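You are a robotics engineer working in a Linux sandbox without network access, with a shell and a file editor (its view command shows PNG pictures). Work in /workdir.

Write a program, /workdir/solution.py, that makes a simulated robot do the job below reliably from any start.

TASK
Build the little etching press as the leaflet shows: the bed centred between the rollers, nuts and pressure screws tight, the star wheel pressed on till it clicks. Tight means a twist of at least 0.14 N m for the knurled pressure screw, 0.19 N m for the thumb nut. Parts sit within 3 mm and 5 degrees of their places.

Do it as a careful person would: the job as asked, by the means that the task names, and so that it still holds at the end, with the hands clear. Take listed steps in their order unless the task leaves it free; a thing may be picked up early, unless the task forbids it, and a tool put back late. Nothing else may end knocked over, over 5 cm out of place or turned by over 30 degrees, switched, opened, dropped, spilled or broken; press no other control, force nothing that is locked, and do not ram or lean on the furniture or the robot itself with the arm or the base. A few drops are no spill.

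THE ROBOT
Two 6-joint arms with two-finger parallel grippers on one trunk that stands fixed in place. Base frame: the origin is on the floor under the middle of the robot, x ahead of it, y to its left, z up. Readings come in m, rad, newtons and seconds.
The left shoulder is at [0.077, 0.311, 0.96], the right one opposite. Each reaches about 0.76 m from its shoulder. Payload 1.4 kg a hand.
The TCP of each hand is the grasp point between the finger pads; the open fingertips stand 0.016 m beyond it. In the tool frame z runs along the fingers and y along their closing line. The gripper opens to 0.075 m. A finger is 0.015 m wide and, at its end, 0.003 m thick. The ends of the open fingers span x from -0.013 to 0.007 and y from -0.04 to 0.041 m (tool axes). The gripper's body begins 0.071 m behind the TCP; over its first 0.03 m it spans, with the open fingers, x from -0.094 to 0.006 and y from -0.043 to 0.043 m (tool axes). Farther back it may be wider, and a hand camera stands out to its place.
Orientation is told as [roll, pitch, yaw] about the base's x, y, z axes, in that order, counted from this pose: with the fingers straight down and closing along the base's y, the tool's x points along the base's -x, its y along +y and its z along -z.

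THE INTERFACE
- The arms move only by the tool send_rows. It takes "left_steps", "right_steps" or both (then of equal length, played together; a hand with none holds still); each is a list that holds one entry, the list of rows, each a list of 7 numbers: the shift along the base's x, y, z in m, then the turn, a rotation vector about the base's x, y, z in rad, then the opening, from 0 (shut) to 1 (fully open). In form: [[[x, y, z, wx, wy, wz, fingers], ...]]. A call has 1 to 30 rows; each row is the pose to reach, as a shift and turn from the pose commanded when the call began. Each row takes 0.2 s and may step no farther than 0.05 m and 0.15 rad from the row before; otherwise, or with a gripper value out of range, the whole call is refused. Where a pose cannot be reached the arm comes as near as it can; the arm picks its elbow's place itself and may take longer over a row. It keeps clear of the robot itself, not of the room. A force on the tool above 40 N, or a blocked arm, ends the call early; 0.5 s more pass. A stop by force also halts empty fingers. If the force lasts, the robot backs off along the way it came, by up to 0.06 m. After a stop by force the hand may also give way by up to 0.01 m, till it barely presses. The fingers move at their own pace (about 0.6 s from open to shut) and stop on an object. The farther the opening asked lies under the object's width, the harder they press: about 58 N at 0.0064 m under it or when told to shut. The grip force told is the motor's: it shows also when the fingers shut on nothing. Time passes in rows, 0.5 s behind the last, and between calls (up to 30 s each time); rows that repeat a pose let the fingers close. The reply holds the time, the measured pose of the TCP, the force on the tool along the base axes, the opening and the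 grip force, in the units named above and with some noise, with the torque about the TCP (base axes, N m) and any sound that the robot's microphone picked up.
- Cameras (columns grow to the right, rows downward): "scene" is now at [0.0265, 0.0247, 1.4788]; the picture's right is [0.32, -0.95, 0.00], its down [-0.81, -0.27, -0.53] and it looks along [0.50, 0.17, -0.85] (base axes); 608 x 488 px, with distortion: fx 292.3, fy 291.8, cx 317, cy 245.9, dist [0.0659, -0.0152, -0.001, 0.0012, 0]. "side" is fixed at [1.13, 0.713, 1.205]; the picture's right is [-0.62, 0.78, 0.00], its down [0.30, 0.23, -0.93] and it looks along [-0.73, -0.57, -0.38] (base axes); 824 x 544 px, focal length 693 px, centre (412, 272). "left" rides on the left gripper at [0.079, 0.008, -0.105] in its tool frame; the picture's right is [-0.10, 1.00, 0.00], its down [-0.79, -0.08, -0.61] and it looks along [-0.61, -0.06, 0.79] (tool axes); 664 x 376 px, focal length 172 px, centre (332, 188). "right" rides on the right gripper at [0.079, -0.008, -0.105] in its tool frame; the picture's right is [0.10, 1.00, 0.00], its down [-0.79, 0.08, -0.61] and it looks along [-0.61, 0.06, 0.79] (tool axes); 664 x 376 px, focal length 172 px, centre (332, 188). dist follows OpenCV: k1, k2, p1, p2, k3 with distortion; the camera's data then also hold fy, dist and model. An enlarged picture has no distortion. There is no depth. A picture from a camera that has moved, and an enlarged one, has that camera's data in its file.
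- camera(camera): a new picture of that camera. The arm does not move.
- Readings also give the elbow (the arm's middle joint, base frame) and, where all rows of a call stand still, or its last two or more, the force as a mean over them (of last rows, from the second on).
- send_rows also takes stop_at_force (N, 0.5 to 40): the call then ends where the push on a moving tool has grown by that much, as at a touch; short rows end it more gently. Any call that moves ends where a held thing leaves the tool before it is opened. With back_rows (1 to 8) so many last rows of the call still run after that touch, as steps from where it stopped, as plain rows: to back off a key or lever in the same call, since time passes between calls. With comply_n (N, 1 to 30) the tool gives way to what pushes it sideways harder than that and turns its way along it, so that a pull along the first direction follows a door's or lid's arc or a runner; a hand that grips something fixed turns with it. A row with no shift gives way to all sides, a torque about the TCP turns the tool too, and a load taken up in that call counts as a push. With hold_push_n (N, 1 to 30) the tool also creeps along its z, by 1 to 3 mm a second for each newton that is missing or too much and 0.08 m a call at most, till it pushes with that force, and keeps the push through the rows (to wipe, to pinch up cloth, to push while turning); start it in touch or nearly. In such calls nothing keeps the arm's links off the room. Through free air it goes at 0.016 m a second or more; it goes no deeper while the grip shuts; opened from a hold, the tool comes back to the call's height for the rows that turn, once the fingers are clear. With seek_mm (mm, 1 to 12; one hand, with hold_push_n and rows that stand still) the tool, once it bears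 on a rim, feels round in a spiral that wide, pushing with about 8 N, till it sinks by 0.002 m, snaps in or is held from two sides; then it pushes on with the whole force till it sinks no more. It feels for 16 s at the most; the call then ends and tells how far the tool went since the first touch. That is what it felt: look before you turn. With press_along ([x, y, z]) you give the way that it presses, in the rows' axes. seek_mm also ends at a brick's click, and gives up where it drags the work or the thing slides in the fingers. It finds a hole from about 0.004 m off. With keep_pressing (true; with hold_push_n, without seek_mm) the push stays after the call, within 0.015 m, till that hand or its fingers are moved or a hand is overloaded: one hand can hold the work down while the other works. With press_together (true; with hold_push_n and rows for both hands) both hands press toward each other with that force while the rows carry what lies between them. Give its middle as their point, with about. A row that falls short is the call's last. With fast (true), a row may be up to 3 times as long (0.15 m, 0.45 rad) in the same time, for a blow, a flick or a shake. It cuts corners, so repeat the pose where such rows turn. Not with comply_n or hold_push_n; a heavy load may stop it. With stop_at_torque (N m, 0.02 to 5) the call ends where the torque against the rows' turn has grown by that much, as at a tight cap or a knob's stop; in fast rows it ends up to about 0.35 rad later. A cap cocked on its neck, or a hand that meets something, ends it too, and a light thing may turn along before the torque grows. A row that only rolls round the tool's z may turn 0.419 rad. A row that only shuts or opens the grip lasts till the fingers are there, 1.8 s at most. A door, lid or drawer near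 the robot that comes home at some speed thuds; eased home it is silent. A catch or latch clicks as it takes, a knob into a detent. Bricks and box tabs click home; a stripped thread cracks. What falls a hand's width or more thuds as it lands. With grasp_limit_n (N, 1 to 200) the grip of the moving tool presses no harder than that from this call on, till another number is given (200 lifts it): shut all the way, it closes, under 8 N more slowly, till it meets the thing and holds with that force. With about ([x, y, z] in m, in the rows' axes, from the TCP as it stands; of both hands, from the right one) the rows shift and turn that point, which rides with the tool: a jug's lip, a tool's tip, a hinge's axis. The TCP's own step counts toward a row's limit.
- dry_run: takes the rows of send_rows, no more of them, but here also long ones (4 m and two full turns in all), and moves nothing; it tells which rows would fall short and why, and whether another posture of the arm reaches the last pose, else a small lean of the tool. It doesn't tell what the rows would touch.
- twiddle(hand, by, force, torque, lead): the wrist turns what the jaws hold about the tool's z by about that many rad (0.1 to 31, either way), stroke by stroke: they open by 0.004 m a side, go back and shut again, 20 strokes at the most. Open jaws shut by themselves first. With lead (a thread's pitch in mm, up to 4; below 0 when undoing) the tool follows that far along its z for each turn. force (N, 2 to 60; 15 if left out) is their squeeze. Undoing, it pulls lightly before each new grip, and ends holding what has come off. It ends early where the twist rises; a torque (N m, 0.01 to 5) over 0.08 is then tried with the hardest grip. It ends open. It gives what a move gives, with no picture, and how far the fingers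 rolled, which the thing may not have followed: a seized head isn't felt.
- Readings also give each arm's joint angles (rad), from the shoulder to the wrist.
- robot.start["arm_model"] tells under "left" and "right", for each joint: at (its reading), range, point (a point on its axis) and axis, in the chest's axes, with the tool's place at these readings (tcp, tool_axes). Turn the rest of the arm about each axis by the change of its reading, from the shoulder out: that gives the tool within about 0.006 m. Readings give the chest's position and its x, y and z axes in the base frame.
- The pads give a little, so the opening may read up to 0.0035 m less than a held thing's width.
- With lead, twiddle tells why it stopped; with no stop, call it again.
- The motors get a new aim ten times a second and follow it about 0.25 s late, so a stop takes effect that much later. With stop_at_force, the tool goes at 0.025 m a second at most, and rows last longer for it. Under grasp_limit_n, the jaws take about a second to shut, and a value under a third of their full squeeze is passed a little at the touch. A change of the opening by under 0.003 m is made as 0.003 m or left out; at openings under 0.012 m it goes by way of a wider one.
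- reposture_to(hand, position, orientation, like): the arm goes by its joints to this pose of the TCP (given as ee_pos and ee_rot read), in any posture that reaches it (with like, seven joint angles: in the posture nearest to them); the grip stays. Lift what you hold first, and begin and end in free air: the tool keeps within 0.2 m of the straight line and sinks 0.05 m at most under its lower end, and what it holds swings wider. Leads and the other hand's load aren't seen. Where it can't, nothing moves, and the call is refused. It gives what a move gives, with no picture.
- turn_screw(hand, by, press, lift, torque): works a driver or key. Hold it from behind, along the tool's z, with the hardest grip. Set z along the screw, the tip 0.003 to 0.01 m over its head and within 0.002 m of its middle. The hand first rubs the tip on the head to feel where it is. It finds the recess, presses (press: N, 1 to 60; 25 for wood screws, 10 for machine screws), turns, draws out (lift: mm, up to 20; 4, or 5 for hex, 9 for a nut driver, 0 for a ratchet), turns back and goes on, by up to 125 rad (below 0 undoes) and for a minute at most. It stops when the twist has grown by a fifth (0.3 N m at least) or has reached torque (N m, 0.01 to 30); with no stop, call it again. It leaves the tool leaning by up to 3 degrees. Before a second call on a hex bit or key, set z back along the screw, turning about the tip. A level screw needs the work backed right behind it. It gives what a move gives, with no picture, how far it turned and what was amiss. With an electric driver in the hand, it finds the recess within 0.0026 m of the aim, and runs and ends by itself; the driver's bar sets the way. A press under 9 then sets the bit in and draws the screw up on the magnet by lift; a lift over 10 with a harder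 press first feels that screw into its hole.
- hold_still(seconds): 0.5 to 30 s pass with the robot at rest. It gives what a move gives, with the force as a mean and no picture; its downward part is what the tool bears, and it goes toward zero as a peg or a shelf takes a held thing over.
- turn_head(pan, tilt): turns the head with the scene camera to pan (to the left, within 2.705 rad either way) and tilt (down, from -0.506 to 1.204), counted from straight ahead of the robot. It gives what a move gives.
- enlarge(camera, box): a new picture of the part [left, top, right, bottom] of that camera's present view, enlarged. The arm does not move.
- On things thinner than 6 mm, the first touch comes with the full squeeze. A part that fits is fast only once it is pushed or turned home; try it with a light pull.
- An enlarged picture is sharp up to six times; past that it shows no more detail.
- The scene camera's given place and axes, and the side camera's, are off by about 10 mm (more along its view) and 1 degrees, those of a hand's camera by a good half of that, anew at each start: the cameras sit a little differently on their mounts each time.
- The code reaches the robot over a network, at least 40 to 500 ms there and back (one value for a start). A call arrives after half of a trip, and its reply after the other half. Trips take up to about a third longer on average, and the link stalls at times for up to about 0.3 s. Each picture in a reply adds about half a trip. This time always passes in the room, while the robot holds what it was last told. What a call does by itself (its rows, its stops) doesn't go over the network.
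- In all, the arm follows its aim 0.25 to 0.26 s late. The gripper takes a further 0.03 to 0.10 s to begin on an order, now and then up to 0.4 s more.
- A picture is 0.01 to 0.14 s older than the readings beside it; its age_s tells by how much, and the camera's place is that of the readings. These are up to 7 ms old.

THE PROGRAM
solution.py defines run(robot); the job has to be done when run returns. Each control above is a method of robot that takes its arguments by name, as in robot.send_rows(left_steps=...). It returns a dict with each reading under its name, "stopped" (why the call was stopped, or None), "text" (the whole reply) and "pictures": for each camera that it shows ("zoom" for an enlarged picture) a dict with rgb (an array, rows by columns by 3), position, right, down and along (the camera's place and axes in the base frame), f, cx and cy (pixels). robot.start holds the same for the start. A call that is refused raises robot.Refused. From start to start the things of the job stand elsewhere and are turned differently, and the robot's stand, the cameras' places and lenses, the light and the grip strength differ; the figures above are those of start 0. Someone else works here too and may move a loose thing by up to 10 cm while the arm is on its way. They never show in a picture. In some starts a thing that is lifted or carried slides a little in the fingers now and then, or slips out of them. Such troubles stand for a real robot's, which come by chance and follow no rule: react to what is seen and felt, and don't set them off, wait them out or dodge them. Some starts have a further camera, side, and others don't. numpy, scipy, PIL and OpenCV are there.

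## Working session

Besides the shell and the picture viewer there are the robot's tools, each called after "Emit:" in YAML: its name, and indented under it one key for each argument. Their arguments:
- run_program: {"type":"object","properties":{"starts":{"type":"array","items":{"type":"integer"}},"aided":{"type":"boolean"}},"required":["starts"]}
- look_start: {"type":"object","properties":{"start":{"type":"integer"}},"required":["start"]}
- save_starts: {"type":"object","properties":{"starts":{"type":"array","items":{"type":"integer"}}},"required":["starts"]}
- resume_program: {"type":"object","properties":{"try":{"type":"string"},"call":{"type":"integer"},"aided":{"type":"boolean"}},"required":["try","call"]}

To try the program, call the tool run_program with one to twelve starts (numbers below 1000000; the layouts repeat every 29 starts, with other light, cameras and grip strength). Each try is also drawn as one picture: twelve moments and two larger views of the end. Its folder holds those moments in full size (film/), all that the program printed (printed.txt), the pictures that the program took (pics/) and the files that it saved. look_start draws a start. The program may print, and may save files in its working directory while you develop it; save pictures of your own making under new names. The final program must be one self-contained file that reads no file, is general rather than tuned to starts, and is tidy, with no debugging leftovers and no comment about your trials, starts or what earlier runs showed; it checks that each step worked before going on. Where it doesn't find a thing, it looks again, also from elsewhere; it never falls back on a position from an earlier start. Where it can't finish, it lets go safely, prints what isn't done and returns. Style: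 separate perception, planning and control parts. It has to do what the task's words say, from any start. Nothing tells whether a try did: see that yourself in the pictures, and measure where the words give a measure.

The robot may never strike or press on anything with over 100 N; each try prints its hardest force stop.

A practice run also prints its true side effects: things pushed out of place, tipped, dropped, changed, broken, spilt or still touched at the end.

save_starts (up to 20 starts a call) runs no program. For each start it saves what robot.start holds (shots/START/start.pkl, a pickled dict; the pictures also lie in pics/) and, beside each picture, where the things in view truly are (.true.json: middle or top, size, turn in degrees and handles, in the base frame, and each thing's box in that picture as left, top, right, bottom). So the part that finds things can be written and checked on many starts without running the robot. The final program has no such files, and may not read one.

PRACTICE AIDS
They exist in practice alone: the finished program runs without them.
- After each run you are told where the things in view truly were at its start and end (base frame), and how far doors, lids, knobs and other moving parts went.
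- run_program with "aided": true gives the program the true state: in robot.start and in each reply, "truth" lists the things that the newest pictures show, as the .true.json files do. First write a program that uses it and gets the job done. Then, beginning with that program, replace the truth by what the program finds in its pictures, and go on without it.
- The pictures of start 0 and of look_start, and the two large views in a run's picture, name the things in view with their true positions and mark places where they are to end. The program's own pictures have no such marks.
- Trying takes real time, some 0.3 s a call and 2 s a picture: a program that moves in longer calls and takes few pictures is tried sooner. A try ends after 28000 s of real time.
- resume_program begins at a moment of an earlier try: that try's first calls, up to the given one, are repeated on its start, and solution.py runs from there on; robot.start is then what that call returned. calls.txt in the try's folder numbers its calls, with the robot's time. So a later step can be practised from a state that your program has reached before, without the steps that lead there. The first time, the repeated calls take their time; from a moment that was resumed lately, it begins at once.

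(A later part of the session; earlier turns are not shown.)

```bash
cd /workdir; cat src/i_plans.py src/k_arm.py
```

```text
# ======================================================================================
# Planning: where to look from, how to hold a part and where to put it down
# ======================================================================================
def tool_axes(yaw, tilt, roll=0.0):
    return rot_z(yaw) @ rot_y(-tilt) @ rot_x(roll) @ FINGERS_DOWN


def parked(chain):
    """A posture beside the work, out of the other arm's way and out of the head's sight."""
    s = side_of(chain.hand)
    return chain.joints(pose(tool_axes(s * 55 * DEG, 15 * DEG), (0.22, s * 0.52, 1.03)))


def viewpoints(chain, mount, room, target, ranges, lowest):
    """All postures of a coarse grid from which the hand's camera has the target between the open fingers."""
    yaw, tilt, roll, away = (a.ravel() for a in np.meshgrid(np.arange(-80, 81, 16) * DEG, np.arange(0, 71, 10) * DEG,
                                                           np.arange(-30, 31, 15) * DEG, ranges))
    axes = tool_axes(chain.bearing(target) + yaw, tilt, roll)
    places = target - away[:, None] * (axes @ unit([-0.25, 0, 1])) - axes @ mount[:3, 3]
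    q = chain.joints(pose(axes, places))
    q = q[(chain.margin(q) > 0.15) & (places[:, 2] > lowest)]
    if not len(q):
        return q
    beside, under = room.clearance(chain, q, hand_balls(chain.hand, FULL_OPENING) + [0, 0, 0, 0.02])
    return q[(beside > 0.025) & (under > 0.03)]


def lookout(bench, chain, mount, target):
    """A posture from which the hand's camera has a steep and free view of a point on the table, or None."""
    q = viewpoints(chain, mount, bench.room(), target, (0.22, 0.28, 0.35), bench.table + 0.08)
    if not len(q):
        return None
    sights = (chain.tool(q) @ mount)[:, :3, 3] - target
    free = bench.room().gap(target + sights[:, None] * np.linspace(0.1, 0.8, 20)[:, None], 0.0)
    worth = sights[:, 2] / np.linalg.norm(sights, axis=1) + 15 * free
    return q[worth.argmax()] if free[worth.argmax()] > 0 else None


def varied(postures, start, count):
    """Some of the postures that differ most, in an order that makes for short ways from the start."""
    spans = np.linalg.norm(postures[:, None] - postures, axis=2)
    chosen = [int(spans.mean(1).argmin())]
    while len(chosen) < min(count, len(postures)):
        chosen.append(int(spans[chosen].min(0).argmax()))
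    tours = ([start] + [postures[k] for k in order] for order in itertools.permutations(chosen))
    return min(tours, key=lambda tour: np.abs(np.diff(tour, axis=0)).max(1).sum())[1:]


class Seat:
    """A part's place in the stand's frame, and the straight way there along the part's own z.

    way: how far out (mm) that way begins, where the part may first touch, and where the fit gets close.
    slack: the shifts (mm) and turns (degrees), in the stand's axes, that may stay when it sets out.
    fall: how far it may be left to slide down by itself where the hand can't follow."""

    def __init__(self, kind, at, way, slack, fall=0):
        self.kind, self.at, self.slack, self.out = kind, at, slack, at[:3, 2]
        self.upright = self.out[2] > 0.5
        self.hover, self.entry, self.throat, self.fall = np.r_[way, fall] / 1000


ROLLER_SLACK = (0.7, 0.6, 2), (0.8, 20, 0.6)
THREAD_SLACK = (0.4, 0.4, 1.5), (1.2, 1.2, 20)
BED_SEAT = Seat(BED, mm(0, 0, 89.7), (88, 60, 59), ((1, 0.5, 2), (1.5, 0.8, 0.35)))
LEFT_SCREW, RIGHT_SCREW = (Seat(SCREW, mm(0, y, 148.3), (27, 17.7, 17), THREAD_SLACK) for y in (59, -59))
LEAFLET = (
    [Seat(DRIVE_ROLLER, mm(0, 0, 71.7), (97, 86, 77), ROLLER_SLACK, fall=12)],
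    [BED_SEAT],
    [Seat(PRESSURE_ROLLER, mm(0, 0, 113.6), (55, 44, 35), ROLLER_SLACK)],
    [Seat(BLOCK, mm(0, y, 119.5), (40, 30.2, 24.5), ((0.6, 0.6, 2), (2, 2, 2))) for y in (59, -59)],
    [Seat(BRIDGE, mm(0, y, 150), (32, 20, 19.3), ((0.45, 0.45, 1.5), (2, 1, 0.5))) for y in (59, -59)],
    [Seat(NUT, mm(44, y, 161.8), (20, 9, 8), THREAD_SLACK) for y in (59, -59)],
    [Seat(NUT, mm(-44, y, 161.8), (20, 9, 8), THREAD_SLACK) for y in (59, -59)],
    [LEFT_SCREW],
    [RIGHT_SCREW],
    [Seat(WHEEL, mm(0, -70, 71.7) @ UPRIGHT, (32, 20.3, 19.5), ((0.5, 1.5, 0.5), (1.5, 20, 1.5)))])
PICK_HOVER, TURN_HOVER = 0.04, 0.022
PICK_SPARE, RELEASE_SPARE, TURN_SPARE = 0.016, 0.008, 0.012
FEASIBLE = 0.15
BRACE_POINT, FINGERTIP = np.array([0, 0.066, 0.048]), np.array([0.001, 0, 0.0145])


def alike_grasps(kind, grasps):
    """Tool poses in the part's frame: a row for each way to hold it, a column for each turn that is alike."""
    return kind.alike[None] @ grasps[:, None]


def resting_ease(room, chain, at, grasps, opening):
    """How easily a hand takes a part from a pose on the table, or leaves it there, by each of the grasps."""
    return room.ease(chain, moved(at, max(room.table - at[2, 3], 0) * EZ) @ grasps, opening, PICK_HOVER * EZ)


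def seating_ease(bench, chain, seat, grasps):
    out = bench.stand[:3, :3] @ seat.out
    return bench.room().ease(chain, moved(bench.stand @ seat.at, out * seat.fall) @ grasps,
                             seat.kind.width + RELEASE_SPARE, out * (seat.hover - seat.fall))


def easiest_seat(bench, arm, seats):
    """Of the seats the one to which an arm most easily brings what it holds, or None."""
    eases = {seat: seating_ease(bench, arm.chain, seat, seat.kind.alike @ inverse(arm.grip)).max()
             for seat in seats if seat.kind is arm.held.kind}
    return max((seat for seat in eases if eases[seat] > FEASIBLE), key=eases.get, default=None)


def seating_turn(bench, chain, seat, grip):
    """Of the turns in which a held part may sit the easiest; for a nut or a screw, with room to turn it on."""
    kind, grasps = seat.kind, seat.kind.alike @ inverse(grip)
    reach = np.clip(chain.margin(chain.joints(bench.stand @ seat.at @ grasps)), 0, 0.2)
    eases = seating_ease(bench, chain, seat, grasps) + 0.1 * reach
    if kind in (NUT, SCREW):
        eases = eases * (1 + np.min([np.roll(eases, k) for k in range(1, 5)], 0))
    log('bring ease', float(eases.max()))
    return kind.alike[middling(eases)]


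def merits(grasps):
    """Of two ways to hold a part, that near its middle and with the more upright fingers is the better."""
    off = np.linalg.norm(apply(grasps, PINCH[None])[:, 0, :2], axis=1)
    return 1 - 6 * (off - off.min()) - 0.3 * np.abs(np.arccos(-grasps[:, 2, 2]) - 15 * DEG)


def jointly(*eases):
    least = np.min(eases, 0)
    return (least > FEASIBLE) * (least + 0.2 * np.mean(eases, 0))


def middling(eases):
    """The index of the best of a ring of values; of equal ones, that with the best neighbours."""
    around = sum(np.roll(eases, k) / (1 + abs(k)) for k in range(-4, 5))
    return int((eases + 0.02 * around).argmax())


class Transfer:
    """One hand takes a thing by a grasp, and brings it to a seat or else to a spot on the table."""

    def __init__(self, worth, hand, thing, grasp, seat=None, spot=None, makeshift=False):
        self.worth, self.hand, self.thing, self.grasp = worth, hand, thing, grasp
        self.seat, self.spot, self.makeshift = seat, spot, makeshift
        self.opening = MAKESHIFT_GRASPS[thing.kind][1] if makeshift else thing.kind.width + PICK_SPARE


def best_of(transfers):
    return max((t for t in transfers if t.worth > 0), key=lambda t: t.worth, default=None)


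def direct_transfer(bench, chains, seats):
    """The easiest way to fill one of the seats without putting the part down between, or None."""
    kind, options = seats[0].kind, []
    grasps = alike_grasps(kind, kind.grasps)
    for hand, chain in chains.items():
        puts = [seating_ease(bench, chain, seat, grasps).max(1) for seat in seats]
        for thing in bench.loose(kind) if np.max(puts) > FEASIBLE else ():
            take = resting_ease(bench.room(), chain, thing.at, grasps, kind.width + PICK_SPARE)
            for seat, put in zip(seats, puts):
                worth = jointly(take.max(1), put) * merits(kind.grasps)
                k = worth.argmax()
                options.append(Transfer(worth[k], hand, thing, grasps[k, middling(take[k])], seat))
    return best_of(options)


def regrasp(bench, chains, thing, at):
    """The easiest way to take hold of a fitted part that is at a pose, or None."""
    kind, options = thing.kind, []
    grasps = alike_grasps(kind, kind.grasps)
    for hand, chain in chains.items():
        take = resting_ease(bench.room([thing]), chain, at, grasps, kind.width + PICK_SPARE)
        worth = jointly(take.max(1)) * merits(kind.grasps)
        k = worth.argmax()
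        options.append(Transfer(worth[k], hand, thing, grasps[k, middling(take[k])]))
    return best_of(options)


def free_spots(bench, thing, rest, count=24):
    """Poses, well spread over the ground that the kit covers, in which the thing would rest clear of all else."""
    kind, room = thing.kind, bench.room([thing])
    grid = np.array([(x, y, bench.table) for x in np.arange(0.2, 0.66, 0.02) for y in np.arange(-0.4, 0.6, 0.02)])
    grid = grid[bench.covers(grid) & (room.gap(grid[:, None], min(kind.radius, 0.035)) > 0.025)]
    chosen = [int(np.linalg.norm(grid - [0.36, bench.stand[1, 3], bench.table], axis=1).argmin())] if len(grid) else []
    while 0 < len(chosen) < min(count, len(grid)):
        chosen.append(int(np.linalg.norm(grid[:, None] - grid[chosen], axis=2).min(1).argmax()))
    balls, yaws = solid_balls(kind.solids), np.arange(0, rest.yaws.max() + 0.01, 30 * DEG)
    spots = [spot for place in grid[chosen] for spot in rest.poses(place, yaws)]
    return [spot for spot in spots if room.gap(apply(spot, balls[:, :3]), balls[:, 3]) > 0.015]


def aside_spot(bench, chain, thing, grasp, width):
    """The spot at which a hand most easily leaves what it holds; for want of a better, where that came from."""
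    spots, room = [thing.at] + free_spots(bench, thing, thing.kind.on_table), bench.room()
    eases = [resting_ease(room, chain, spot, thing.kind.alike @ grasp, width + RELEASE_SPARE).max() for spot in spots]
    eases[0] *= 0.01 if thing.kind is SCREW else 1
    return spots[int(np.argmax(eases))]


def best_few(worths, count=10):
    order = np.argsort(-worths)
    good = order[worths[order] > 0]
    return good[::max(1, len(good) // count)] if len(good) > 3 * count else good[:count]


def holds(thing):
    """The ways to take a part from the table: whether only makeshift, the grasps, and the fingers' opening."""
    kind, others = thing.kind, FALLEN_GRASPS if thing.fallen else MAKESHIFT_GRASPS
    return [(False, kind.grasps, kind.width + PICK_SPARE)] + ([(True, *others[kind])] if kind in others else [])


def staging_transfer(bench, chains, seats, things=None, later=None):
    """A way to move a part to where, on the bench as it is later, some hand can take it for a seat; or None."""
    kind, options, later = seats[0].kind, [], later or bench
    proper, finals = alike_grasps(kind, kind.grasps), {}
    for chain in chains.values():
        put = np.max([seating_ease(later, chain, seat, proper).max(1) for seat in seats], 0)
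        rows = best_few(jointly(put) * merits(kind.grasps))
        if len(rows):
            finals[chain] = proper[rows], put[rows], merits(kind.grasps)[rows]

    def promise(thing, spot):
        room, opening = later.room([thing]), kind.width + PICK_SPARE
        return max(((jointly(resting_ease(room, chain, spot, grasps, opening).max(1), put) * merit).max()
                    for chain, (grasps, put, merit) in finals.items()), default=0)

    ways = sorted(((*way, thing) for thing in things or bench.loose(kind) for way in holds(thing)), key=lambda w: w[0])
    for (makeshift, singles, opening, thing), hand in itertools.product(ways, HANDS):
        if makeshift and best_of(options) and best_of(options).worth > 0.5:
            break
        room, grasps = bench.room([thing]), alike_grasps(kind, singles)
        take = resting_ease(room, chains[hand], thing.at, grasps, opening)
        rows = best_few(jointly(take.max(1)) * merits(singles))
        for spot in free_spots(bench, thing, kind.on_table) if len(rows) else ():
            leave = resting_ease(room, chains[hand], spot, grasps[rows], opening).max(1)
            worth = jointly(take[rows].max(1), leave) * merits(singles)[rows] * (0.6 if makeshift else 1)
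            if worth.max() > 0:
                k = rows[worth.argmax()]
                worth = worth.max() * promise(thing, spot) * (1 - 0.3 * apart(spot, thing.at)[0])
                options.append(Transfer(worth, hand, thing, grasps[k, middling(take[k])], None, spot, makeshift))
    return best_of(options)


def righting_transfer(bench, chains, seats):
    """A way to turn a fallen part most of the way up or, failing that, to bring it nearer to a hand; or None."""
    kind, options = seats[0].kind, []
    fallen = [thing for thing in bench.loose(kind) if thing.fallen]
    for angle in (78, 64, 50, 0):
        for thing, chain in itertools.product(fallen, chains.values()):
            (singles, opening), room = FALLEN_GRASPS[kind], bench.room([thing])
            grasps, way = alike_grasps(kind, singles), kind.on_table.turn - thing.rest.turn
            turn = thing.rest.turn + unit(way) * min(angle * DEG, norm(way))
            take = resting_ease(room, chain, thing.at, grasps, opening)
            rows = np.flatnonzero(take.max(1) > FEASIBLE)
            landing = Rest(kind.mesh, kind.spot, turn / DEG, range(360))
            for spot in free_spots(bench, thing, landing, 12) if len(rows) else ():
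                worth = jointly(take[rows].max(1), resting_ease(room, chain, spot, grasps[rows], opening).max(1))
                worth *= 1 - 2 * abs(norm((spot[:3, 3] - chain.shoulder)[:2]) - 0.35)
                k = rows[worth.argmax()]
                options.append(Transfer(worth.max(), chain.hand, thing, grasps[k, middling(take[k])], None, spot, True))
        if best_of(options):
            log('righting', angle)
            break
    return best_of(options)


def foreseen(bench, kind, stand):
    """The bench as it will be, with the stand at a pose, when it is a kind's turn."""
    earlier = PARTS[:PARTS.index(kind)]
    fitted = [Thing(seat.kind, seat.at, True) for seats in LEAFLET for seat in seats if seat.kind in earlier]
    return Sketch(stand, [t for t in bench.things if t.kind not in earlier] + fitted)


def taking_ease(room, chains, thing):
    return max(resting_ease(room, chain, thing.at, alike_grasps(thing.kind, singles), opening).max()
               for chain in chains.values() for _, singles, opening in holds(thing))


def hemmed_in(bench, chains, thing):
    """Whether it is the press that keeps the hands from a loose part."""
    free = taking_ease(bench.room([thing, STAND] + bench.fitted()), chains, thing)
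    return taking_ease(bench.room([thing]), chains, thing) < min(0.7 * free, 0.35)


def roomier_stand(bench, chains, thing):
    """The nearest pose to either side in which the stand lets a hand at a loose part."""
    balls, others = solid_balls(STAND.solids), bench.room([STAND] + bench.fitted())
    stands = [bench.stand @ shift(y=y / 100) for y in range(-10, 11) if abs(y) > 1]
    stands = [bench.stand] + [at for at in stands if others.gap(apply(at, balls[:, :3]), balls[:, 3]) > 0.003]
    return max(stands, key=lambda at: min(taking_ease(Sketch(at, bench.things).room([thing]), chains, thing), 0.45)
               - apart(at, bench.stand)[0])


def relay_transfer(bench, chains, seats):
    """For the left screw, which only the left hand can reach: the right hand stands it in the right bridge."""
    return direct_transfer(bench, chains, [RIGHT_SCREW]) if seats == [LEFT_SCREW] else None


def heading(tool):
    """The direction, seen from above, in which the fingers of a leaning hand point."""
    return math.atan2(-tool[0, 1], tool[1, 1])


class Stroke:
    """The swing of a hand about an upright thread: a grasp, and the headings from which and to which it goes."""
    STEP = 5 * DEG

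    def __init__(self, bench, chain, thing, at, drop, grasps):
        self.hand, self.worth = chain.hand, 0.0
        yaws = chain.bearing(at[:3, 3]) + np.arange(-22, 23) * self.STEP
        tools = pose(rot_z(yaws), at[:3, 3] - drop * EZ)[None] @ grasps[:, None]
        eases = bench.room([thing]).ease(chain, tools, thing.kind.width + TURN_SPARE, drop * EZ, 0.0025)
        hovers = chain.margin(chain.joints(moved(tools, (drop + TURN_HOVER) * EZ))) > 0.1
        for grasp, ease, hover in zip(grasps, eases, hovers):
            for least in (0.8, 0.65, 0.5, 0.35, 0.2):
                edges = np.flatnonzero(np.diff(np.r_[0, ease > least, 0]))
                for first, after in edges.reshape(-1, 2):
                    worth = (after - 1 - first) * self.STEP * least * hover[(first + after - 1) // 2]
                    if worth > self.worth:
                        self.worth, self.grasp, self.begin, self.end = worth, grasp, yaws[after - 1], yaws[first]

    def tools(self, at, yaws, deeper=0.0):
        return pose(rot_z(yaws), at[:3, 3]) @ shift(deeper) @ self.grasp


def swing(begin, end, step):
    """Angles from begin to end, no more than step apart, easing in and out."""
    count = int(abs(end - begin) / step) + 2
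    speeds = np.minimum(np.minimum(np.arange(1, count + 1), np.arange(count, 0, -1)) / 2, 1)
    return begin + (end - begin) * np.cumsum(speeds) / speeds.sum()


def brace(bench, chain):
    """The tool pose in which the shut fingers best bear against the hand's own side of the stand, or None."""
    yaw, tilt, spin = (a.ravel() * DEG for a in np.meshgrid(np.arange(-90, 1, 10), np.arange(20, 81, 10),
                                                            np.arange(-90, 91, 30)))
    side = side_of(chain.hand)
    axes, out = tool_axes(side * yaw, tilt) @ rot_z(spin), side * bench.stand[:3, 1]
    tools = bench.stand @ pose(axes, BRACE_POINT * [1, side, 1] - axes @ FINGERTIP)
    worth = bench.room().ease(chain, moved(tools, 0.009 * out), 0.0, 0.03 * out) * (0.2 - tools[:, :3, 2] @ out)
    return tools[worth.argmax()] if worth.max() > 0.03 else None
# ======================================================================================
# Control: one soft arm with friction in its joints
# ======================================================================================
FULL_OPENING = 0.075
STIFFNESS = np.array([80.0, 80.0, 80.0, 10.0, 10.0, 10.0])
FRICTION_LAG = np.array([0.006, 0.004, 0.006, 0.007, 0.01, 0.008])
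LAG_BY_LEVER, SAG_BY_LEVER = np.array([0, 0.047, 0.022, 0.055, 0.08, 0]), np.array([0, 0.014, 0.013, 0.06, 0.1, 0])
HAND_CENTRE = np.array([-0.044, 0, -0.1])
DRAG = np.array([0, 0, 0, 0.13, 0.13, 0.13])
ROW_TIME, MOST_BIAS = 0.2, 0.02
SHOULDER_JOINT = np.eye(6)[1]
SCATTER = np.array([0.0025, 0.004, 0.0045, 0.0035, 0.0025, 0.002])
JOINT_SETS = [np.array(chosen) for chosen in itertools.product((False, True), repeat=6)][1:]


class Arm:
    """Follows postures. Each aim leads its posture by the joint's friction, by what the load bends it, and
    by the time (DRAG) that the wrist's joints trail the others."""

    def __init__(self, robot, hand, calibration):
        self.robot, self.hand, self.calibration = robot, hand, calibration
        self.bias, self.lead = np.zeros(6), np.zeros(6)
        self.load, self.held, self.grip, self.stopped = (np.zeros(3), 0.0), None, None, None
        self._read(robot.start)
        self.command, self.opening = read_pose(robot.start, hand), self.width

    def _read(self, reply):
        self.reply, self.q = reply, joint_angles(self.hand, read_pose(reply, self.hand))
        self.width, self.heard = reply[self.hand + "_gripper_width"], str(reply.get("heard", ""))
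        self.force, self.moment = (np.array(reply[self.hand + key]) for key in ("_contact_force", "_moment"))

    @property
    def chain(self):
        return self.calibration.chain(self.hand)

    @property
    def tool(self):
        return self.chain.tool(self.q)

    def reaches(self, tool):
        return self.chain.margin(self.chain.joints(tool)) > 0

    def _play(self, poses, openings, **options):
        """Sends commanded poses as rows; tells whether all of them ran."""
        rows, last = [], self.command
        for m, opening in zip(poses, openings):
            distance, angle = apart(last, m)
            count = int(max(distance / 0.049, angle / 0.147) / (3 if options.get("fast") else 1)) + 1
            rows += [(step, opening) for step in between(last, m, np.arange(1, count + 1) / count)]
            last = m
        for first in range(0, len(rows), 30):
            batch, origin = rows[first:first + 30], self.command
            steps = [np.r_[m[:3, 3] - origin[:3, 3], rotvec(m[:3, :3] @ origin[:3, :3].T),
                           np.clip(opening / FULL_OPENING, 0, 1)].tolist() for m, opening in batch]
            self._read(self.robot.send_rows(**{self.hand + "_steps": [steps]}, **options))
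            self.command, self.opening = batch[-1]
            self.stopped = self.reply["stopped"]
            if self.stopped:
                self._anchor()
                return False
        return True

    def _anchor(self):
        """A stop leaves the commanded pose unknown, so the pose that the arm is in is commanded anew."""
        self.command, heard = read_pose(self.reply, self.hand), self.heard
        place, turn, joints = (self.reply[self.hand + key] for key in ("_ee_pos", "_ee_rot", "_joint angles"))
        with contextlib.suppress(self.robot.Refused):
            self._read(self.robot.reposture_to(hand=self.hand, position=place, orientation=turn, like=joints))
        self.heard += heard

    def bend(self, q, point, force, moment=(0, 0, 0)):
        """How far the aims must lead for the tool to exert this force at a point of its own, and this moment."""
        return self.chain.jacobian(q, point).T @ np.r_[force, moment] / STIFFNESS

    def follow(self, postures, opening=None, lead=0.0, free=True, hold=1, **options):
        """Goes through the postures, one a row. lead is added to the aims; free means that nothing is touched."""
        postures = within_limits(np.array(list(postures) + [postures[-1]] * hold))
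        ways, way, anchor = [], np.zeros(6), self.q
        for q in postures:
            going = np.abs(q - anchor) > 0.0012
            way, anchor = np.where(going, np.sign(q - anchor), way), np.where(going, q, anchor)
            ways.append(way)
        point, weight = self.load
        levers = np.array([self.chain.jacobian(q, HAND_CENTRE)[2] for q in postures])
        sag = SAG_BY_LEVER * levers + np.array([self.bend(q, point, weight * EZ) for q in postures])
        lag = (FRICTION_LAG + LAG_BY_LEVER * np.abs(levers)) * np.array(ways)
        lead = np.concatenate([lead, np.repeat(lead[-1:], hold, 0)]) if np.ndim(lead) == 2 else lead
        speeds = np.zeros_like(postures)
        speeds[:-1] = (postures[1:] - np.r_[[self.q], postures[:-2]][:len(postures) - 1]) / (2 * ROW_TIME)
        aims = within_limits(postures + self.bias + lag + DRAG * speeds + sag + lead)
        opening, self.lead = self.opening if opening is None else opening, np.broadcast_to(lead, aims.shape)[-1]
        ran = self._play(tool_pose(self.hand, aims), np.broadcast_to(opening, len(aims)), **options)
        if ran and free and "leant on" not in self.reply["text"] and self.chain.margin(postures[-1]) > 0.1:
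            lesson = np.clip(postures[-1] - self.q, -0.012, 0.012) * np.abs(way)
            self.bias = np.clip(self.bias + (0.35 if len(postures) < 9 else 0.15) * lesson, -MOST_BIAS, MOST_BIAS)
        return ran

    def glide(self, path, pace=0.04, **options):
        """Goes along a path at up to pace metres a row, easing in and out."""
        path = np.array(path)
        run = path_lengths(self.chain, path)
        count = int(run[-1] / pace) + 3
        speeds = np.minimum(np.minimum(np.arange(1, count + 1) / 2, np.arange(count, 0, -1) / 4), 1)
        while speeds.sum() * pace < run[-1]:
            speeds = np.insert(speeds, np.argmax(speeds), 1)
        return self.follow(resampled(path, run, run[-1] * np.cumsum(speeds) / speeds.sum()), **options)

    def straight(self, goal, pace=0.015, **options):
        return self.glide(self.chain.joints(between(self.tool, goal, np.linspace(0, 1, 9))), pace, **options)

    def press(self, goal, point, force, rows=3, **options):
        """Goes the short way to a tool pose and bears on what is there with a force at a point of the tool."""
        shares = np.arange(1, rows + 1)[:, None] / rows
        q = self.chain.joints(goal)
        lead = self.lead + shares * (self.bend(q, point, force) - self.lead)
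        return self.follow(self.q + shares * (q - self.q), lead=lead, free=False, **options)

    def dipped(self, tool, point, drop):
        """The tool pose after the shoulder alone has let a point of the tool sink: the steadiest way down."""
        q = self.chain.joints(tool)
        return self.chain.tool(q - SHOULDER_JOINT * drop / self.chain.jacobian(q, point)[2, 1])

    def nudge(self, goal, point, slack):
        """One correction toward a tool pose by those joints that help more than their scatter harms.

        slack tells how much each of the point's shifts and the tool's turns matters; false if none helps."""
        now = self.tool
        error = slack @ np.r_[apply(goal, point) - apply(now, point), rotvec(goal[:3, :3] @ now[:3, :3].T)]
        slopes = slack @ self.chain.jacobian(self.q, point)
        best = max(error @ error, 1.0) * 0.9, None
        for chosen in JOINT_SETS:
            some, step = slopes[:, chosen], np.zeros(6)
            step[chosen] = np.linalg.solve(some.T @ some + np.eye(chosen.sum()) / 0.05 ** 2, some.T @ error)
            cost = ((error - slopes @ step) ** 2).sum() + 0.5 * ((some * SCATTER[chosen]) ** 2).sum()
            if cost < best[0] and np.abs(step[chosen]).min() > 0.0013:
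                best = cost, step
        if error @ error < 1 or best[1] is None:
            return False
        self.follow([self.q + 0.6 * best[1], self.q + best[1]])
        return True

    def settle(self, goal, point, slack, tries=5):
        for _ in range(tries):
            if not self.nudge(goal, point, slack):
                break

    def set_fingers(self, opening, **options):
        """Moves the fingers while the joints rest."""
        rows = int(abs(opening - self.width) / 0.02) + 2
        return self.follow([self.q] * rows, opening, free=False, hold=0, **options)


def slackness(shifts, turns_, axes=np.eye(3)):
    """Weights for nudge from the errors (mm, degrees) that may stay along and about the axes."""
    sizes = np.r_[np.array(shifts) / 1000, np.array(turns_) * DEG]
    return np.kron(np.eye(2), axes[:3, :3].T) / sizes[:, None]
```

```bash
cd /workdir; cat src/l_worker.py src/o_job.py
```

```text
# ======================================================================================
# Control: taking parts and seating them
# ======================================================================================
class Mishap(Exception):
    """A move that did not work out."""


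ENTRY_GAP, SUNK, HARDEST_GRIP = 0.0035, 0.0035, 200
LEANS = (0, -0.6, 0.6, -1, 1)
SEATED_PLAY = variances([0.002] * 3, [0.02] * 3)
PICK_SLACK = slackness((1, 1, 1), (2, 2, 2))
WEIGHTS = {DRIVE_ROLLER: 2.6, PRESSURE_ROLLER: 2.6, BED: 1.5}


class Worker:
    """The robot's two arms and its eyes at the bench."""

    def __init__(self, robot):
        self.calibration = Calibration(robot.start)
        self.bench = Bench(self.calibration)
        self.eyes = Eyes(robot, self.calibration, self.bench)
        self.arms = {hand: Arm(robot, hand, self.calibration) for hand in HANDS}

    @property
    def chains(self):
        return {hand: arm.chain for hand, arm in self.arms.items()}

    def move(self, arm, goal, opening=None, spare=0.0):
        """Goes to a posture, over the things on the table."""
        balls = hand_balls(arm.hand, max(arm.width, opening or 0))
        if arm.held:
            balls = np.concatenate([balls, solid_balls(placed_solids(arm.held.kind, arm.grip))])
        path = self.bench.room().route(arm.chain, arm.q, goal, balls + [0, 0, 0, spare])
        if not arm.glide(path, opening=opening):
            raise Mishap(f"the {arm.hand} arm was stopped on its way: {arm.stopped}")

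    def park(self, arm):
        if np.abs(arm.q - parked(arm.chain)).max() > 0.15:
            self.move(arm, parked(arm.chain))

    def park_both(self):
        for arm in self.arms.values():
            self.park(arm)

    def travel(self, arm, goal, opening=None, spare=0.0):
        """Moves one arm to the work once the other is out of the way."""
        for other in self.arms.values():
            if other is not arm:
                self.park(other)
        self.move(arm, goal, opening, spare)

    def prepare(self):
        """Finds the stand, learns the errors of arms and cameras from views of it, and finds the parts."""
        bench, eyes = self.bench, self.eyes
        for arm in self.arms.values():
            arm.glide(densified(arm.chain, [arm.q, parked(arm.chain)], 0.01))
        eyes.turn_head(0.1, 1.0)
        if not eyes.find_stand():
            raise Mishap("the stand is not in sight")
        for arm in self.arms.values():
            views = viewpoints(arm.chain, self.calibration.mount(arm.hand), bench.room(),
                               apply(bench.stand, STAND.middle), (0.27, 0.33), bench.table + 0.21)
            for q, opening in zip(varied(views, arm.q, 6), (0.075, 0.055, 0.035, 0.02, 0.045, 0.075)):
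                self.travel(arm, q, opening, 0.015)
                eyes.track_fingers(arm)
                eyes.track_stand(eyes.shot_of(arm, STAND, bench.stand, 0.02))
            self.park(arm)
        self.calibration.pin_stand()
        self.look_round()

    def look_round(self):
        """With the arms out of sight, brings the bench up to date from the head."""
        eyes = self.eyes
        self.park_both()
        if eyes.follow_stand(None) is None and not eyes.find_stand_again():
            raise Mishap("the stand is not in sight")
        shots = eyes.overview()
        eyes.drop_moved(shots)
        eyes.add_missing(None, shots)
        eyes.add_carriers()
        self.bench.note_ground()

    def search(self):
        """Looks with the hands' cameras for the parts that are lacking, first behind the stand."""
        bench = self.bench
        targets = [apply(bench.stand, point) for point in ((0.17, 0, 0), (0.1, 0.14, 0), (0.1, -0.14, 0))]
        targets += [(x, y, bench.table) for x, y in ((0.55, -0.3), (0.55, 0.35), (0.33, -0.1), (0.33, 0.2))]
        for target, arm in itertools.product(np.array(targets), self.arms.values()):
            if not bench.lacking():
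                break
            q = lookout(bench, arm.chain, self.calibration.mount(arm.hand), target)
            if q is not None and not arm.held:
                self.travel(arm, q, FULL_OPENING, 0.01)
                shot = self.eyes.shot(arm, target + np.array(list(itertools.product((-0.12, 0.12), (-0.12, 0.12), [0]))))
                self.eyes.add_missing(arm, [shot])

    def recover(self):
        """After a mishap: lets go of what is not truly held, draws the hands away and looks again."""
        for arm in self.arms.values():
            if arm.held:
                arm.set_fingers(0.0)
            if arm.held and arm.width < 0.004:
                self.bench.things.remove(arm.held)
                arm.held, arm.load = None, (np.zeros(3), 0.0)
            if arm.tool[2, 3] < self.bench.table + 0.25:
                arm.set_fingers(0.0 if arm.held else max(arm.width + RELEASE_SPARE, 0.03))
                arm.straight(arm.chain.tool(raised(arm.chain, arm.q, arm.tool[2, 3] + 0.03)), 0.01, free=False)
        self.look_round()

    def sees_grip(self, arm):
        return self.eyes.in_hand(arm, self.eyes.shot_of(arm, arm.held.kind, arm.tool @ arm.grip))

    def take(self, transfer):
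        """Picks up a loose part; returns the arm that holds it."""
        arm, thing, grasp, kind = self.arms[transfer.hand], transfer.thing, transfer.grasp, transfer.thing.kind
        log('TRANSFER', kind.name, transfer.hand, transfer.worth, 'makeshift' * transfer.makeshift, None if transfer.spot is None else transfer.spot[:2, 3], 'tilt', math.acos(-transfer.grasp[2, 2]) / DEG)
        planned = thing.at @ grasp
        self.travel(arm, arm.chain.joints(moved(planned, PICK_HOVER * EZ)), transfer.opening)
        for height, look in ((0.022, self.eyes.relocate), (0.0, self.eyes.confirm), (0.0, self.eyes.confirm)):
            if not look(arm, thing):
                self.bench.things.remove(thing)
                raise Mishap(f"the {kind.name} is not where it was")
            grasp = min(kind.alike @ grasp, key=lambda g: apart(thing.at @ g, planned)[1])
            goal = moved(thing.at @ grasp, height * EZ)
            if apart(goal, planned)[1] > 0.25:
                raise Mishap(f"the {kind.name} does not lie as it seemed to")
            if apart(goal, arm.tool)[0] > 0.004:
                arm.straight(goal, 0.01)
            arm.settle(goal, PINCH, PICK_SLACK, 4 if height == 0 else 0)
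            log('take',height,(pose_twist(inverse(goal)@arm.tool)*1000).round(1),arm.force)
        arm.set_fingers(0.0, grasp_limit_n=HARDEST_GRIP)
        log('width',arm.width,arm.force)
        least, most = (0.008, 0.04) if transfer.makeshift else (kind.width - 0.005, kind.width + 0.003)
        if not least < arm.width < most:
            raise Mishap(f"the fingers missed the {kind.name}")
        arm.held, arm.grip, thing.carried = thing, inverse(arm.tool) @ thing.at, True
        arm.load = apply(arm.grip, kind.middle), WEIGHTS.get(kind, 0.0)
        goal = moved(arm.tool, PICK_HOVER * EZ)
        arm.straight(goal, 0.01)
        log('lifted',(pose_twist(inverse(goal)@arm.tool)*1000).round(1),arm.force,arm.moment,(arm.q-arm.chain.joints(goal))*1000)
        if arm.width < 0.004 or not self.sees_grip(arm) and not transfer.makeshift:
            raise Mishap(f"the {kind.name} is not in the hand")
        return arm

    def set_down(self, arm, spot):
        """Leaves the held part at a spot on the table."""
        kind = arm.held.kind
        grasps = kind.alike @ inverse(arm.grip)
        goal = spot @ grasps[middling(resting_ease(self.bench.room(), arm.chain, spot, grasps, arm.width + RELEASE_SPARE))]
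        self.travel(arm, arm.chain.joints(moved(goal, PICK_HOVER * EZ)))
        arm.straight(moved(goal, 0.006 * EZ), 0.01)
        arm.straight(moved(goal, -0.004 * EZ), 0.004, free=False)
        log('down',(pose_twist(inverse(goal)@arm.tool)*1000).round(1),arm.force)
        thing = self.release(arm, PICK_HOVER * EZ)
        thing.at, thing.rest = spot, min(kind.rests, key=lambda rest: abs(rest.axes[2, 2] - spot[2, 2]) + rest.lift)
        if not self.eyes.relocate(arm, thing, 0.02):
            self.bench.things.remove(thing)
            raise Mishap(f"the {kind.name} did not stay where it was put")

    def seen_stand(self, arm):
        stand = self.eyes.follow_stand(arm)
        if stand is None:
            raise Mishap("the stand is not where it was")
        return stand

    def sight(self, arm, seat, stand):
        """From one close picture the grip anew, and the stand's pose as it bears on the seat."""
        kind = seat.kind
        reach = np.maximum(np.abs(kind.bounds) * 1.3, 0.026) * np.sign(kind.bounds - kind.middle) * [1, 1, 0]
        around = apply(moved(stand @ seat.at, stand[:3, :3] @ seat.out * (seat.entry - 0.026)), reach)
        shot = self.eyes.shot(arm, np.concatenate([around, apply(arm.tool @ arm.grip, kind.bounds)]))
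        if not self.eyes.in_hand(arm, shot):
            raise Mishap(f"the {kind.name} is not in the hand")
        shot.near[1] = kind.mesh.without_edges().at(inverse(self.calibration.mount(arm.hand)) @ arm.grip)
        seen = self.eyes.stand_nearby(shot, stand)
        if seen is None:
            return self.seen_stand(arm)
        return self.eyes.studs(shot, seen) if kind is NUT else seen

    def line_up(self, arm, seat, turn, stand, aside=np.zeros(3)):
        """Brings the held part to just before the seat's entry; returns the stand's pose as seen from there."""
        for _ in range(5):
            stand = self.sight(arm, seat, stand)
            out, point = stand[:3, :3] @ seat.out, arm.grip[:3, 3]
            throat = moved(stand @ seat.at @ turn @ inverse(arm.grip), seat.throat * out + aside)
            before_it = seat.entry + ENTRY_GAP - seat.throat
            goal = arm.dipped(throat, point, -before_it) if seat.upright else moved(throat, before_it * out)
            log('line',rel(arm,seat,turn,stand,seat.entry+ENTRY_GAP))
            if not arm.reaches(goal):
                raise Mishap(f"the {seat.kind.name} has slid in the fingers")
            before = arm.tool
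            if np.any(np.greater(apart(goal, arm.tool), (0.004, 0.15))):
                arm.straight(goal, 0.006 + 0.02 * apart(goal, arm.tool)[1])
            arm.settle(goal, point, slackness(*seat.slack, stand))
            log('  ->',rel(arm,seat,turn,stand,seat.entry+ENTRY_GAP))
            if norm(apply(before, point) - apply(arm.tool, point)) < 0.0025:
                break
        return stand

    def offset(self, arm, seat, stand):
        return (arm.tool @ arm.grip - stand @ seat.at)[:3, 3]

    def height(self, arm, seat, stand):
        """How far the held part is from its seat, along the way there."""
        return self.offset(arm, seat, stand) @ stand[:3, :3] @ seat.out

    def depthward(self, arm):
        """The level direction along the hand camera's view, in which that measures worst."""
        return unit((arm.tool @ self.calibration.mount(arm.hand))[:3, 2] * [1, 1, 0])

    def asides(self, arm):
        """Shifts of the aim for one try after another."""
        deep = self.depthward(arm)
        return [(deep * far + np.cross(EZ, deep) * wide) / 1000 for far, wide in
                ((0, 0), (0, 0), (0, 0), (-0.9, 0), (0.9, 0), (0, 0.7), (0, -0.7), (-1.8, 0), (1.8, 0))]

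    def bring(self, arm, seat):
        """Carries the held part to the seat's hover; returns the turn that it will sit in."""
        stand, turn = self.bench.stand, seating_turn(self.bench, arm.chain, seat, arm.grip)
        goal = moved(stand @ seat.at @ turn @ inverse(arm.grip), stand[:3, :3] @ seat.out * seat.hover)
        if not arm.reaches(goal):
            raise Mishap(f"the {seat.kind.name} has slid in the fingers")
        self.travel(arm, arm.chain.joints(goal))
        return turn

    def coax(self, arm, seat, stand, height):
        """Bears on the held part, straight down and to either side; tells whether it sank below a height."""
        for lean in LEANS:
            if self.height(arm, seat, stand) > height:
                push = 3 * (lean * stand[:3, 0] - EZ)
                arm.press(moved(arm.tool, 0.0006 * push), arm.grip[:3, 3], push)
                log('coax', lean, self.height(arm, seat, stand) * 1000, arm.force)
        return self.height(arm, seat, stand) <= height

    def lower(self, arm, seat, turn, stand):
        """Lowers the held part in stages; tells whether it got as far as the hand can take it."""
        home, point = stand @ seat.at @ turn @ inverse(arm.grip), arm.grip[:3, 3]
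        heights = np.arange(0, seat.fall + 0.004, 0.002)
        gaps_, _ = self.bench.room().clearance(arm.chain, arm.chain.joints(moved(home, heights[:, None] * EZ)),
                                               hand_balls(arm.hand, arm.width + RELEASE_SPARE))
        last = max(heights[gaps_ < 0.001] + 0.002, default=0) if seat.fall else 0
        drop = self.height(arm, seat, stand) - seat.throat + SUNK + 0.002
        arm.press(arm.dipped(arm.tool, point, drop), point, np.zeros(3), 4)
        log('dip',rel(arm,seat,turn,stand),arm.force)
        if not self.coax(arm, seat, stand, seat.throat - SUNK):
            return False
        for height in list(np.arange(seat.throat - 0.014, last + 0.008, -0.03)) + [last + 0.003]:
            arm.straight(moved(home, height * EZ), 0.005, free=False, stop_at_force=10)
            log('lower',height,rel(arm,seat,turn,stand),arm.force)
            if not self.coax(arm, seat, stand, min(height + 0.008, seat.throat - SUNK - 0.004)):
                return False
        if seat.kind is BED:
            arm.settle(arm.dipped(home, point, -0.003), point, slackness(*seat.slack, stand), 3)
            arm.press(arm.dipped(arm.tool, point, self.height(arm, seat, stand) + 0.001), point, np.zeros(3))
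            log('bed',rel(arm,seat,turn,stand),arm.force)
        for force in (0, 2, 4):
            if self.height(arm, seat, stand) > last + 0.001:
                arm.press(moved(home, last * EZ), point, -force * EZ)
                log('press',force,rel(arm,seat,turn,stand),arm.force)
        x, y, z = apply(inverse(stand @ seat.at), apply(arm.tool, point))
        return z < max(last, seat.fall) + 0.006 and math.hypot(x, y) < 0.007 and arm.width > seat.kind.width - 0.005

    def draw_back(self, arm, seat, stand):
        """Takes the held part out of the seat again, to a little before its entry."""
        out = stand[:3, :3] @ seat.out
        arm.straight(moved(arm.tool, (seat.entry + 0.007 - self.height(arm, seat, stand)) * out), 0.008, free=False)

    def release(self, arm, way):
        """Opens the fingers a little and draws the hand back by a shift."""
        thing, arm.held, arm.load = arm.held, None, (np.zeros(3), 0.0)
        thing.at, thing.carried, thing.rest = arm.tool @ arm.grip, False, thing.kind.rests[0]
        arm.follow([arm.q], free=False, hold=0)
        arm.set_fingers(arm.width + RELEASE_SPARE + 0.001)
        arm.straight(moved(arm.tool, way), 0.012)
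        return thing

    def set_in(self, arm, seat):
        """Lowers the held part into a seat where it rests by its weight."""
        turn = self.bring(arm, seat)
        stand = self.seen_stand(arm)
        for aside in self.asides(arm)[1:]:
            stand = self.line_up(arm, seat, turn, stand, aside)
            if self.lower(arm, seat, turn, stand):
                break
            self.draw_back(arm, seat, stand)
        else:
            raise Mishap(f"the {seat.kind.name} does not go in")
        thing = self.release(arm, seat.hover * EZ)
        thing.at, thing.fitted = seat.at, True
        self.true_up(arm, thing, seat)

    def survey(self, arm, thing, seat):
        """Where a camera sees a fitted part and its seat; one that doesn't show counts as where it was felt."""
        home = self.seen_stand(arm) @ seat.at
        shot = self.eyes.shot_of(arm, thing.kind, home)
        screen = shot.screen(self.bench, thing.kind, home, [thing])
        at = self.eyes.closely(shot, thing.kind.mesh, home, SEATED_PLAY, screen, 0.012)
        log('seated', None if at is None else (pose_twist(inverse(home) @ at) * 1000).round(1))
        return home if at is None else pose(home[:3, :3], at[:3, 3]), home

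    def true_up(self, arm, thing, seat):
        """While a part is seen to be off its seat, takes hold of it again and moves it there."""
        limits = [0.0016 if thing.kind is BED else 0.0035, 0.0035, 0.003]
        for _ in range(5):
            at, home = self.survey(arm, thing, seat)
            if (np.abs(apply(inverse(home), at[:3, 3])) < limits).all():
                return
            transfer = regrasp(self.bench, self.chains, thing, at)
            if transfer is None:
                break
            arm = self.arms[transfer.hand]
            self.travel(arm, arm.chain.joints(moved(at @ transfer.grasp, PICK_HOVER * EZ)), transfer.opening)
            at, home = self.survey(arm, thing, seat)
            arm.straight(at @ transfer.grasp, 0.01)
            arm.settle(at @ transfer.grasp, PINCH, PICK_SLACK)
            arm.set_fingers(0.0, grasp_limit_n=HARDEST_GRIP)
            for force in (0, 1, 2, 4, 6):
                at, home = self.survey(arm, thing, seat)
                way = home[:3, :3] @ (apply(inverse(home), at[:3, 3]) * ([-1, 0, 0] if thing.kind is BED else -1))
                if norm(way) < 0.5 * limits[0]:
                    break
                arm.press(moved(arm.tool, way), PINCH, force * unit(way))
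            arm.follow([arm.q], free=False, hold=0)
            arm.set_fingers(transfer.opening)
            arm.straight(moved(arm.tool, PICK_HOVER * EZ), 0.012)
        raise Mishap(f"the {thing.kind.name} does not sit true")
# ======================================================================================
# The job: the leaflet, step by step
# ======================================================================================
TRIES_A_STEP = 8


class Builder:
    """Fills the leaflet's seats in their order, and looks again after whatever goes amiss."""

    def __init__(self, robot):
        self.worker = Worker(robot)
        self.bench = self.worker.bench
        self.done, self.home = [], None

    def holder(self):
        return next((arm for arm in self.worker.arms.values() if arm.held), None)

    def put_aside(self, arm):
        spot = aside_spot(self.bench, arm.chain, arm.held, inverse(arm.grip), arm.width)
        self.worker.set_down(arm, spot)

    def make_room(self):
        """Brings out the parts that the press will hem in, with the stand slid aside meanwhile if need be."""
        worker, bench = self.worker, self.bench
        for kind in (BLOCK, BRIDGE, NUT, WHEEL):
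            seats, later = [s for group in LEAFLET for s in group if s.kind is kind], foreseen(bench, kind, self.home)
            for thing in bench.loose(kind):
                if hemmed_in(later, worker.chains, thing):
                    log('HEMMED', kind.name, thing.at[:2, 3])
                    slide_stand(worker, roomier_stand(bench, worker.chains, thing))
                    transfer = thing in bench.things and staging_transfer(bench, worker.chains, seats, [thing], later)
                    if not transfer:
                        raise Mishap(f"no hand gets at the {kind.name}")
                    worker.set_down(worker.take(transfer), transfer.spot)
        if apart(bench.stand, self.home)[0] > 0.03:
            slide_stand(worker, self.home)

    def fetch(self, seats):
        """Takes a part for one of the seats in hand, moving it first if need be; returns the arm and the seat."""
        worker, bench, kind = self.worker, self.bench, seats[0].kind
        arm = self.holder()
        if arm:
            relay = [RIGHT_SCREW] * (seats == [LEFT_SCREW] and arm.hand == "right")
            seat = worker.sees_grip(arm) and (easiest_seat(bench, arm, seats) or easiest_seat(bench, arm, relay))
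            if seat in seats:
                return arm, seat
            if seat:
                put_on_thread(worker, arm, seat, for_good=False)
            else:
                self.put_aside(arm)
        if kind in bench.lacking():
            worker.search()
        if not bench.loose(kind):
            raise Mishap(f"no {kind.name} is in sight")
        for _ in range(6):
            plans = (direct_transfer, relay_transfer, staging_transfer, righting_transfer)
            transfer = next(filter(None, (plan(bench, worker.chains, seats) for plan in plans)), None)
            if transfer is None:
                self.make_room()
                break
            arm = worker.take(transfer)
            if transfer.seat in seats:
                return arm, transfer.seat
            if transfer.seat:
                put_on_thread(worker, arm, transfer.seat, for_good=False)
            else:
                worker.set_down(arm, transfer.spot)
        raise Mishap(f"no hand can bring a {kind.name} to its place")

    def advance(self, seats):
        """Fills one of the seats, or finishes the one that was begun."""
        worker, kind = self.worker, seats[0].kind
        seat = next((seat for seat in seats if self.bench.occupant(seat)), None)
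        if seat is None:
            arm, seat = self.fetch(seats)
            fit = put_on_thread if kind in THREADS else press_wheel_on if kind is WHEEL else Worker.set_in
            fit(worker, arm, seat)
        elif kind not in THREADS:
            worker.true_up(None, self.bench.occupant(seat), seat)
        if kind in THREADS:
            Turner(worker, self.bench.occupant(seat), seat).work()
        self.done.append(seat)
        log('DONE', kind.name, seat.at[:2, 3] * 1000)

    def centre_bed(self):
        self.worker.park_both()
        self.worker.true_up(None, self.bench.occupant(BED_SEAT), BED_SEAT)

    def persist(self, action):
        """Does something, and again after a new look at the bench if it goes amiss."""
        for tried in range(TRIES_A_STEP):
            try:
                if tried:
                    self.worker.recover()
                return action()
            except Mishap as mishap:
                log('MISHAP', mishap)
                log(snapshot(self, 'mishap'))
                print(f"trouble: {mishap}")
        raise Mishap("too many tries")

    def open_seats(self, seats):
        return [seat for seat in seats if seat not in self.done]

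    def build(self):
        if not self.bench.things:
            self.worker.prepare()
            log(compare(self.bench))
            self.worker.search()
            self.home = self.bench.stand
            log(snapshot(self, 'room'))
        if not self.done:
            with contextlib.suppress(Mishap):
                self.persist(self.make_room)
        for seats in LEAFLET:
            if LEFT_SCREW in self.open_seats(seats):
                self.persist(self.centre_bed)
            while self.open_seats(seats):
                log(snapshot(self, str(len(self.done))))
                self.persist(lambda: self.advance(self.open_seats(seats)))
        self.persist(self.centre_bed)

    def withdraw(self):
        """Leaves the hands empty and clear of the work."""
        if self.holder():
            self.put_aside(self.holder())
        self.worker.park_both()


def run(robot):
    builder = Builder(robot)
    for action in (builder.build, builder.withdraw):
        try:
            action()
        except Mishap as mishap:
            print(f"stopped: {mishap}")
    left = [seat.kind.name for seats in LEAFLET for seat in builder.open_seats(seats)]
    print("not done: " + ", ".join(left) if left else "the press is built")
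```

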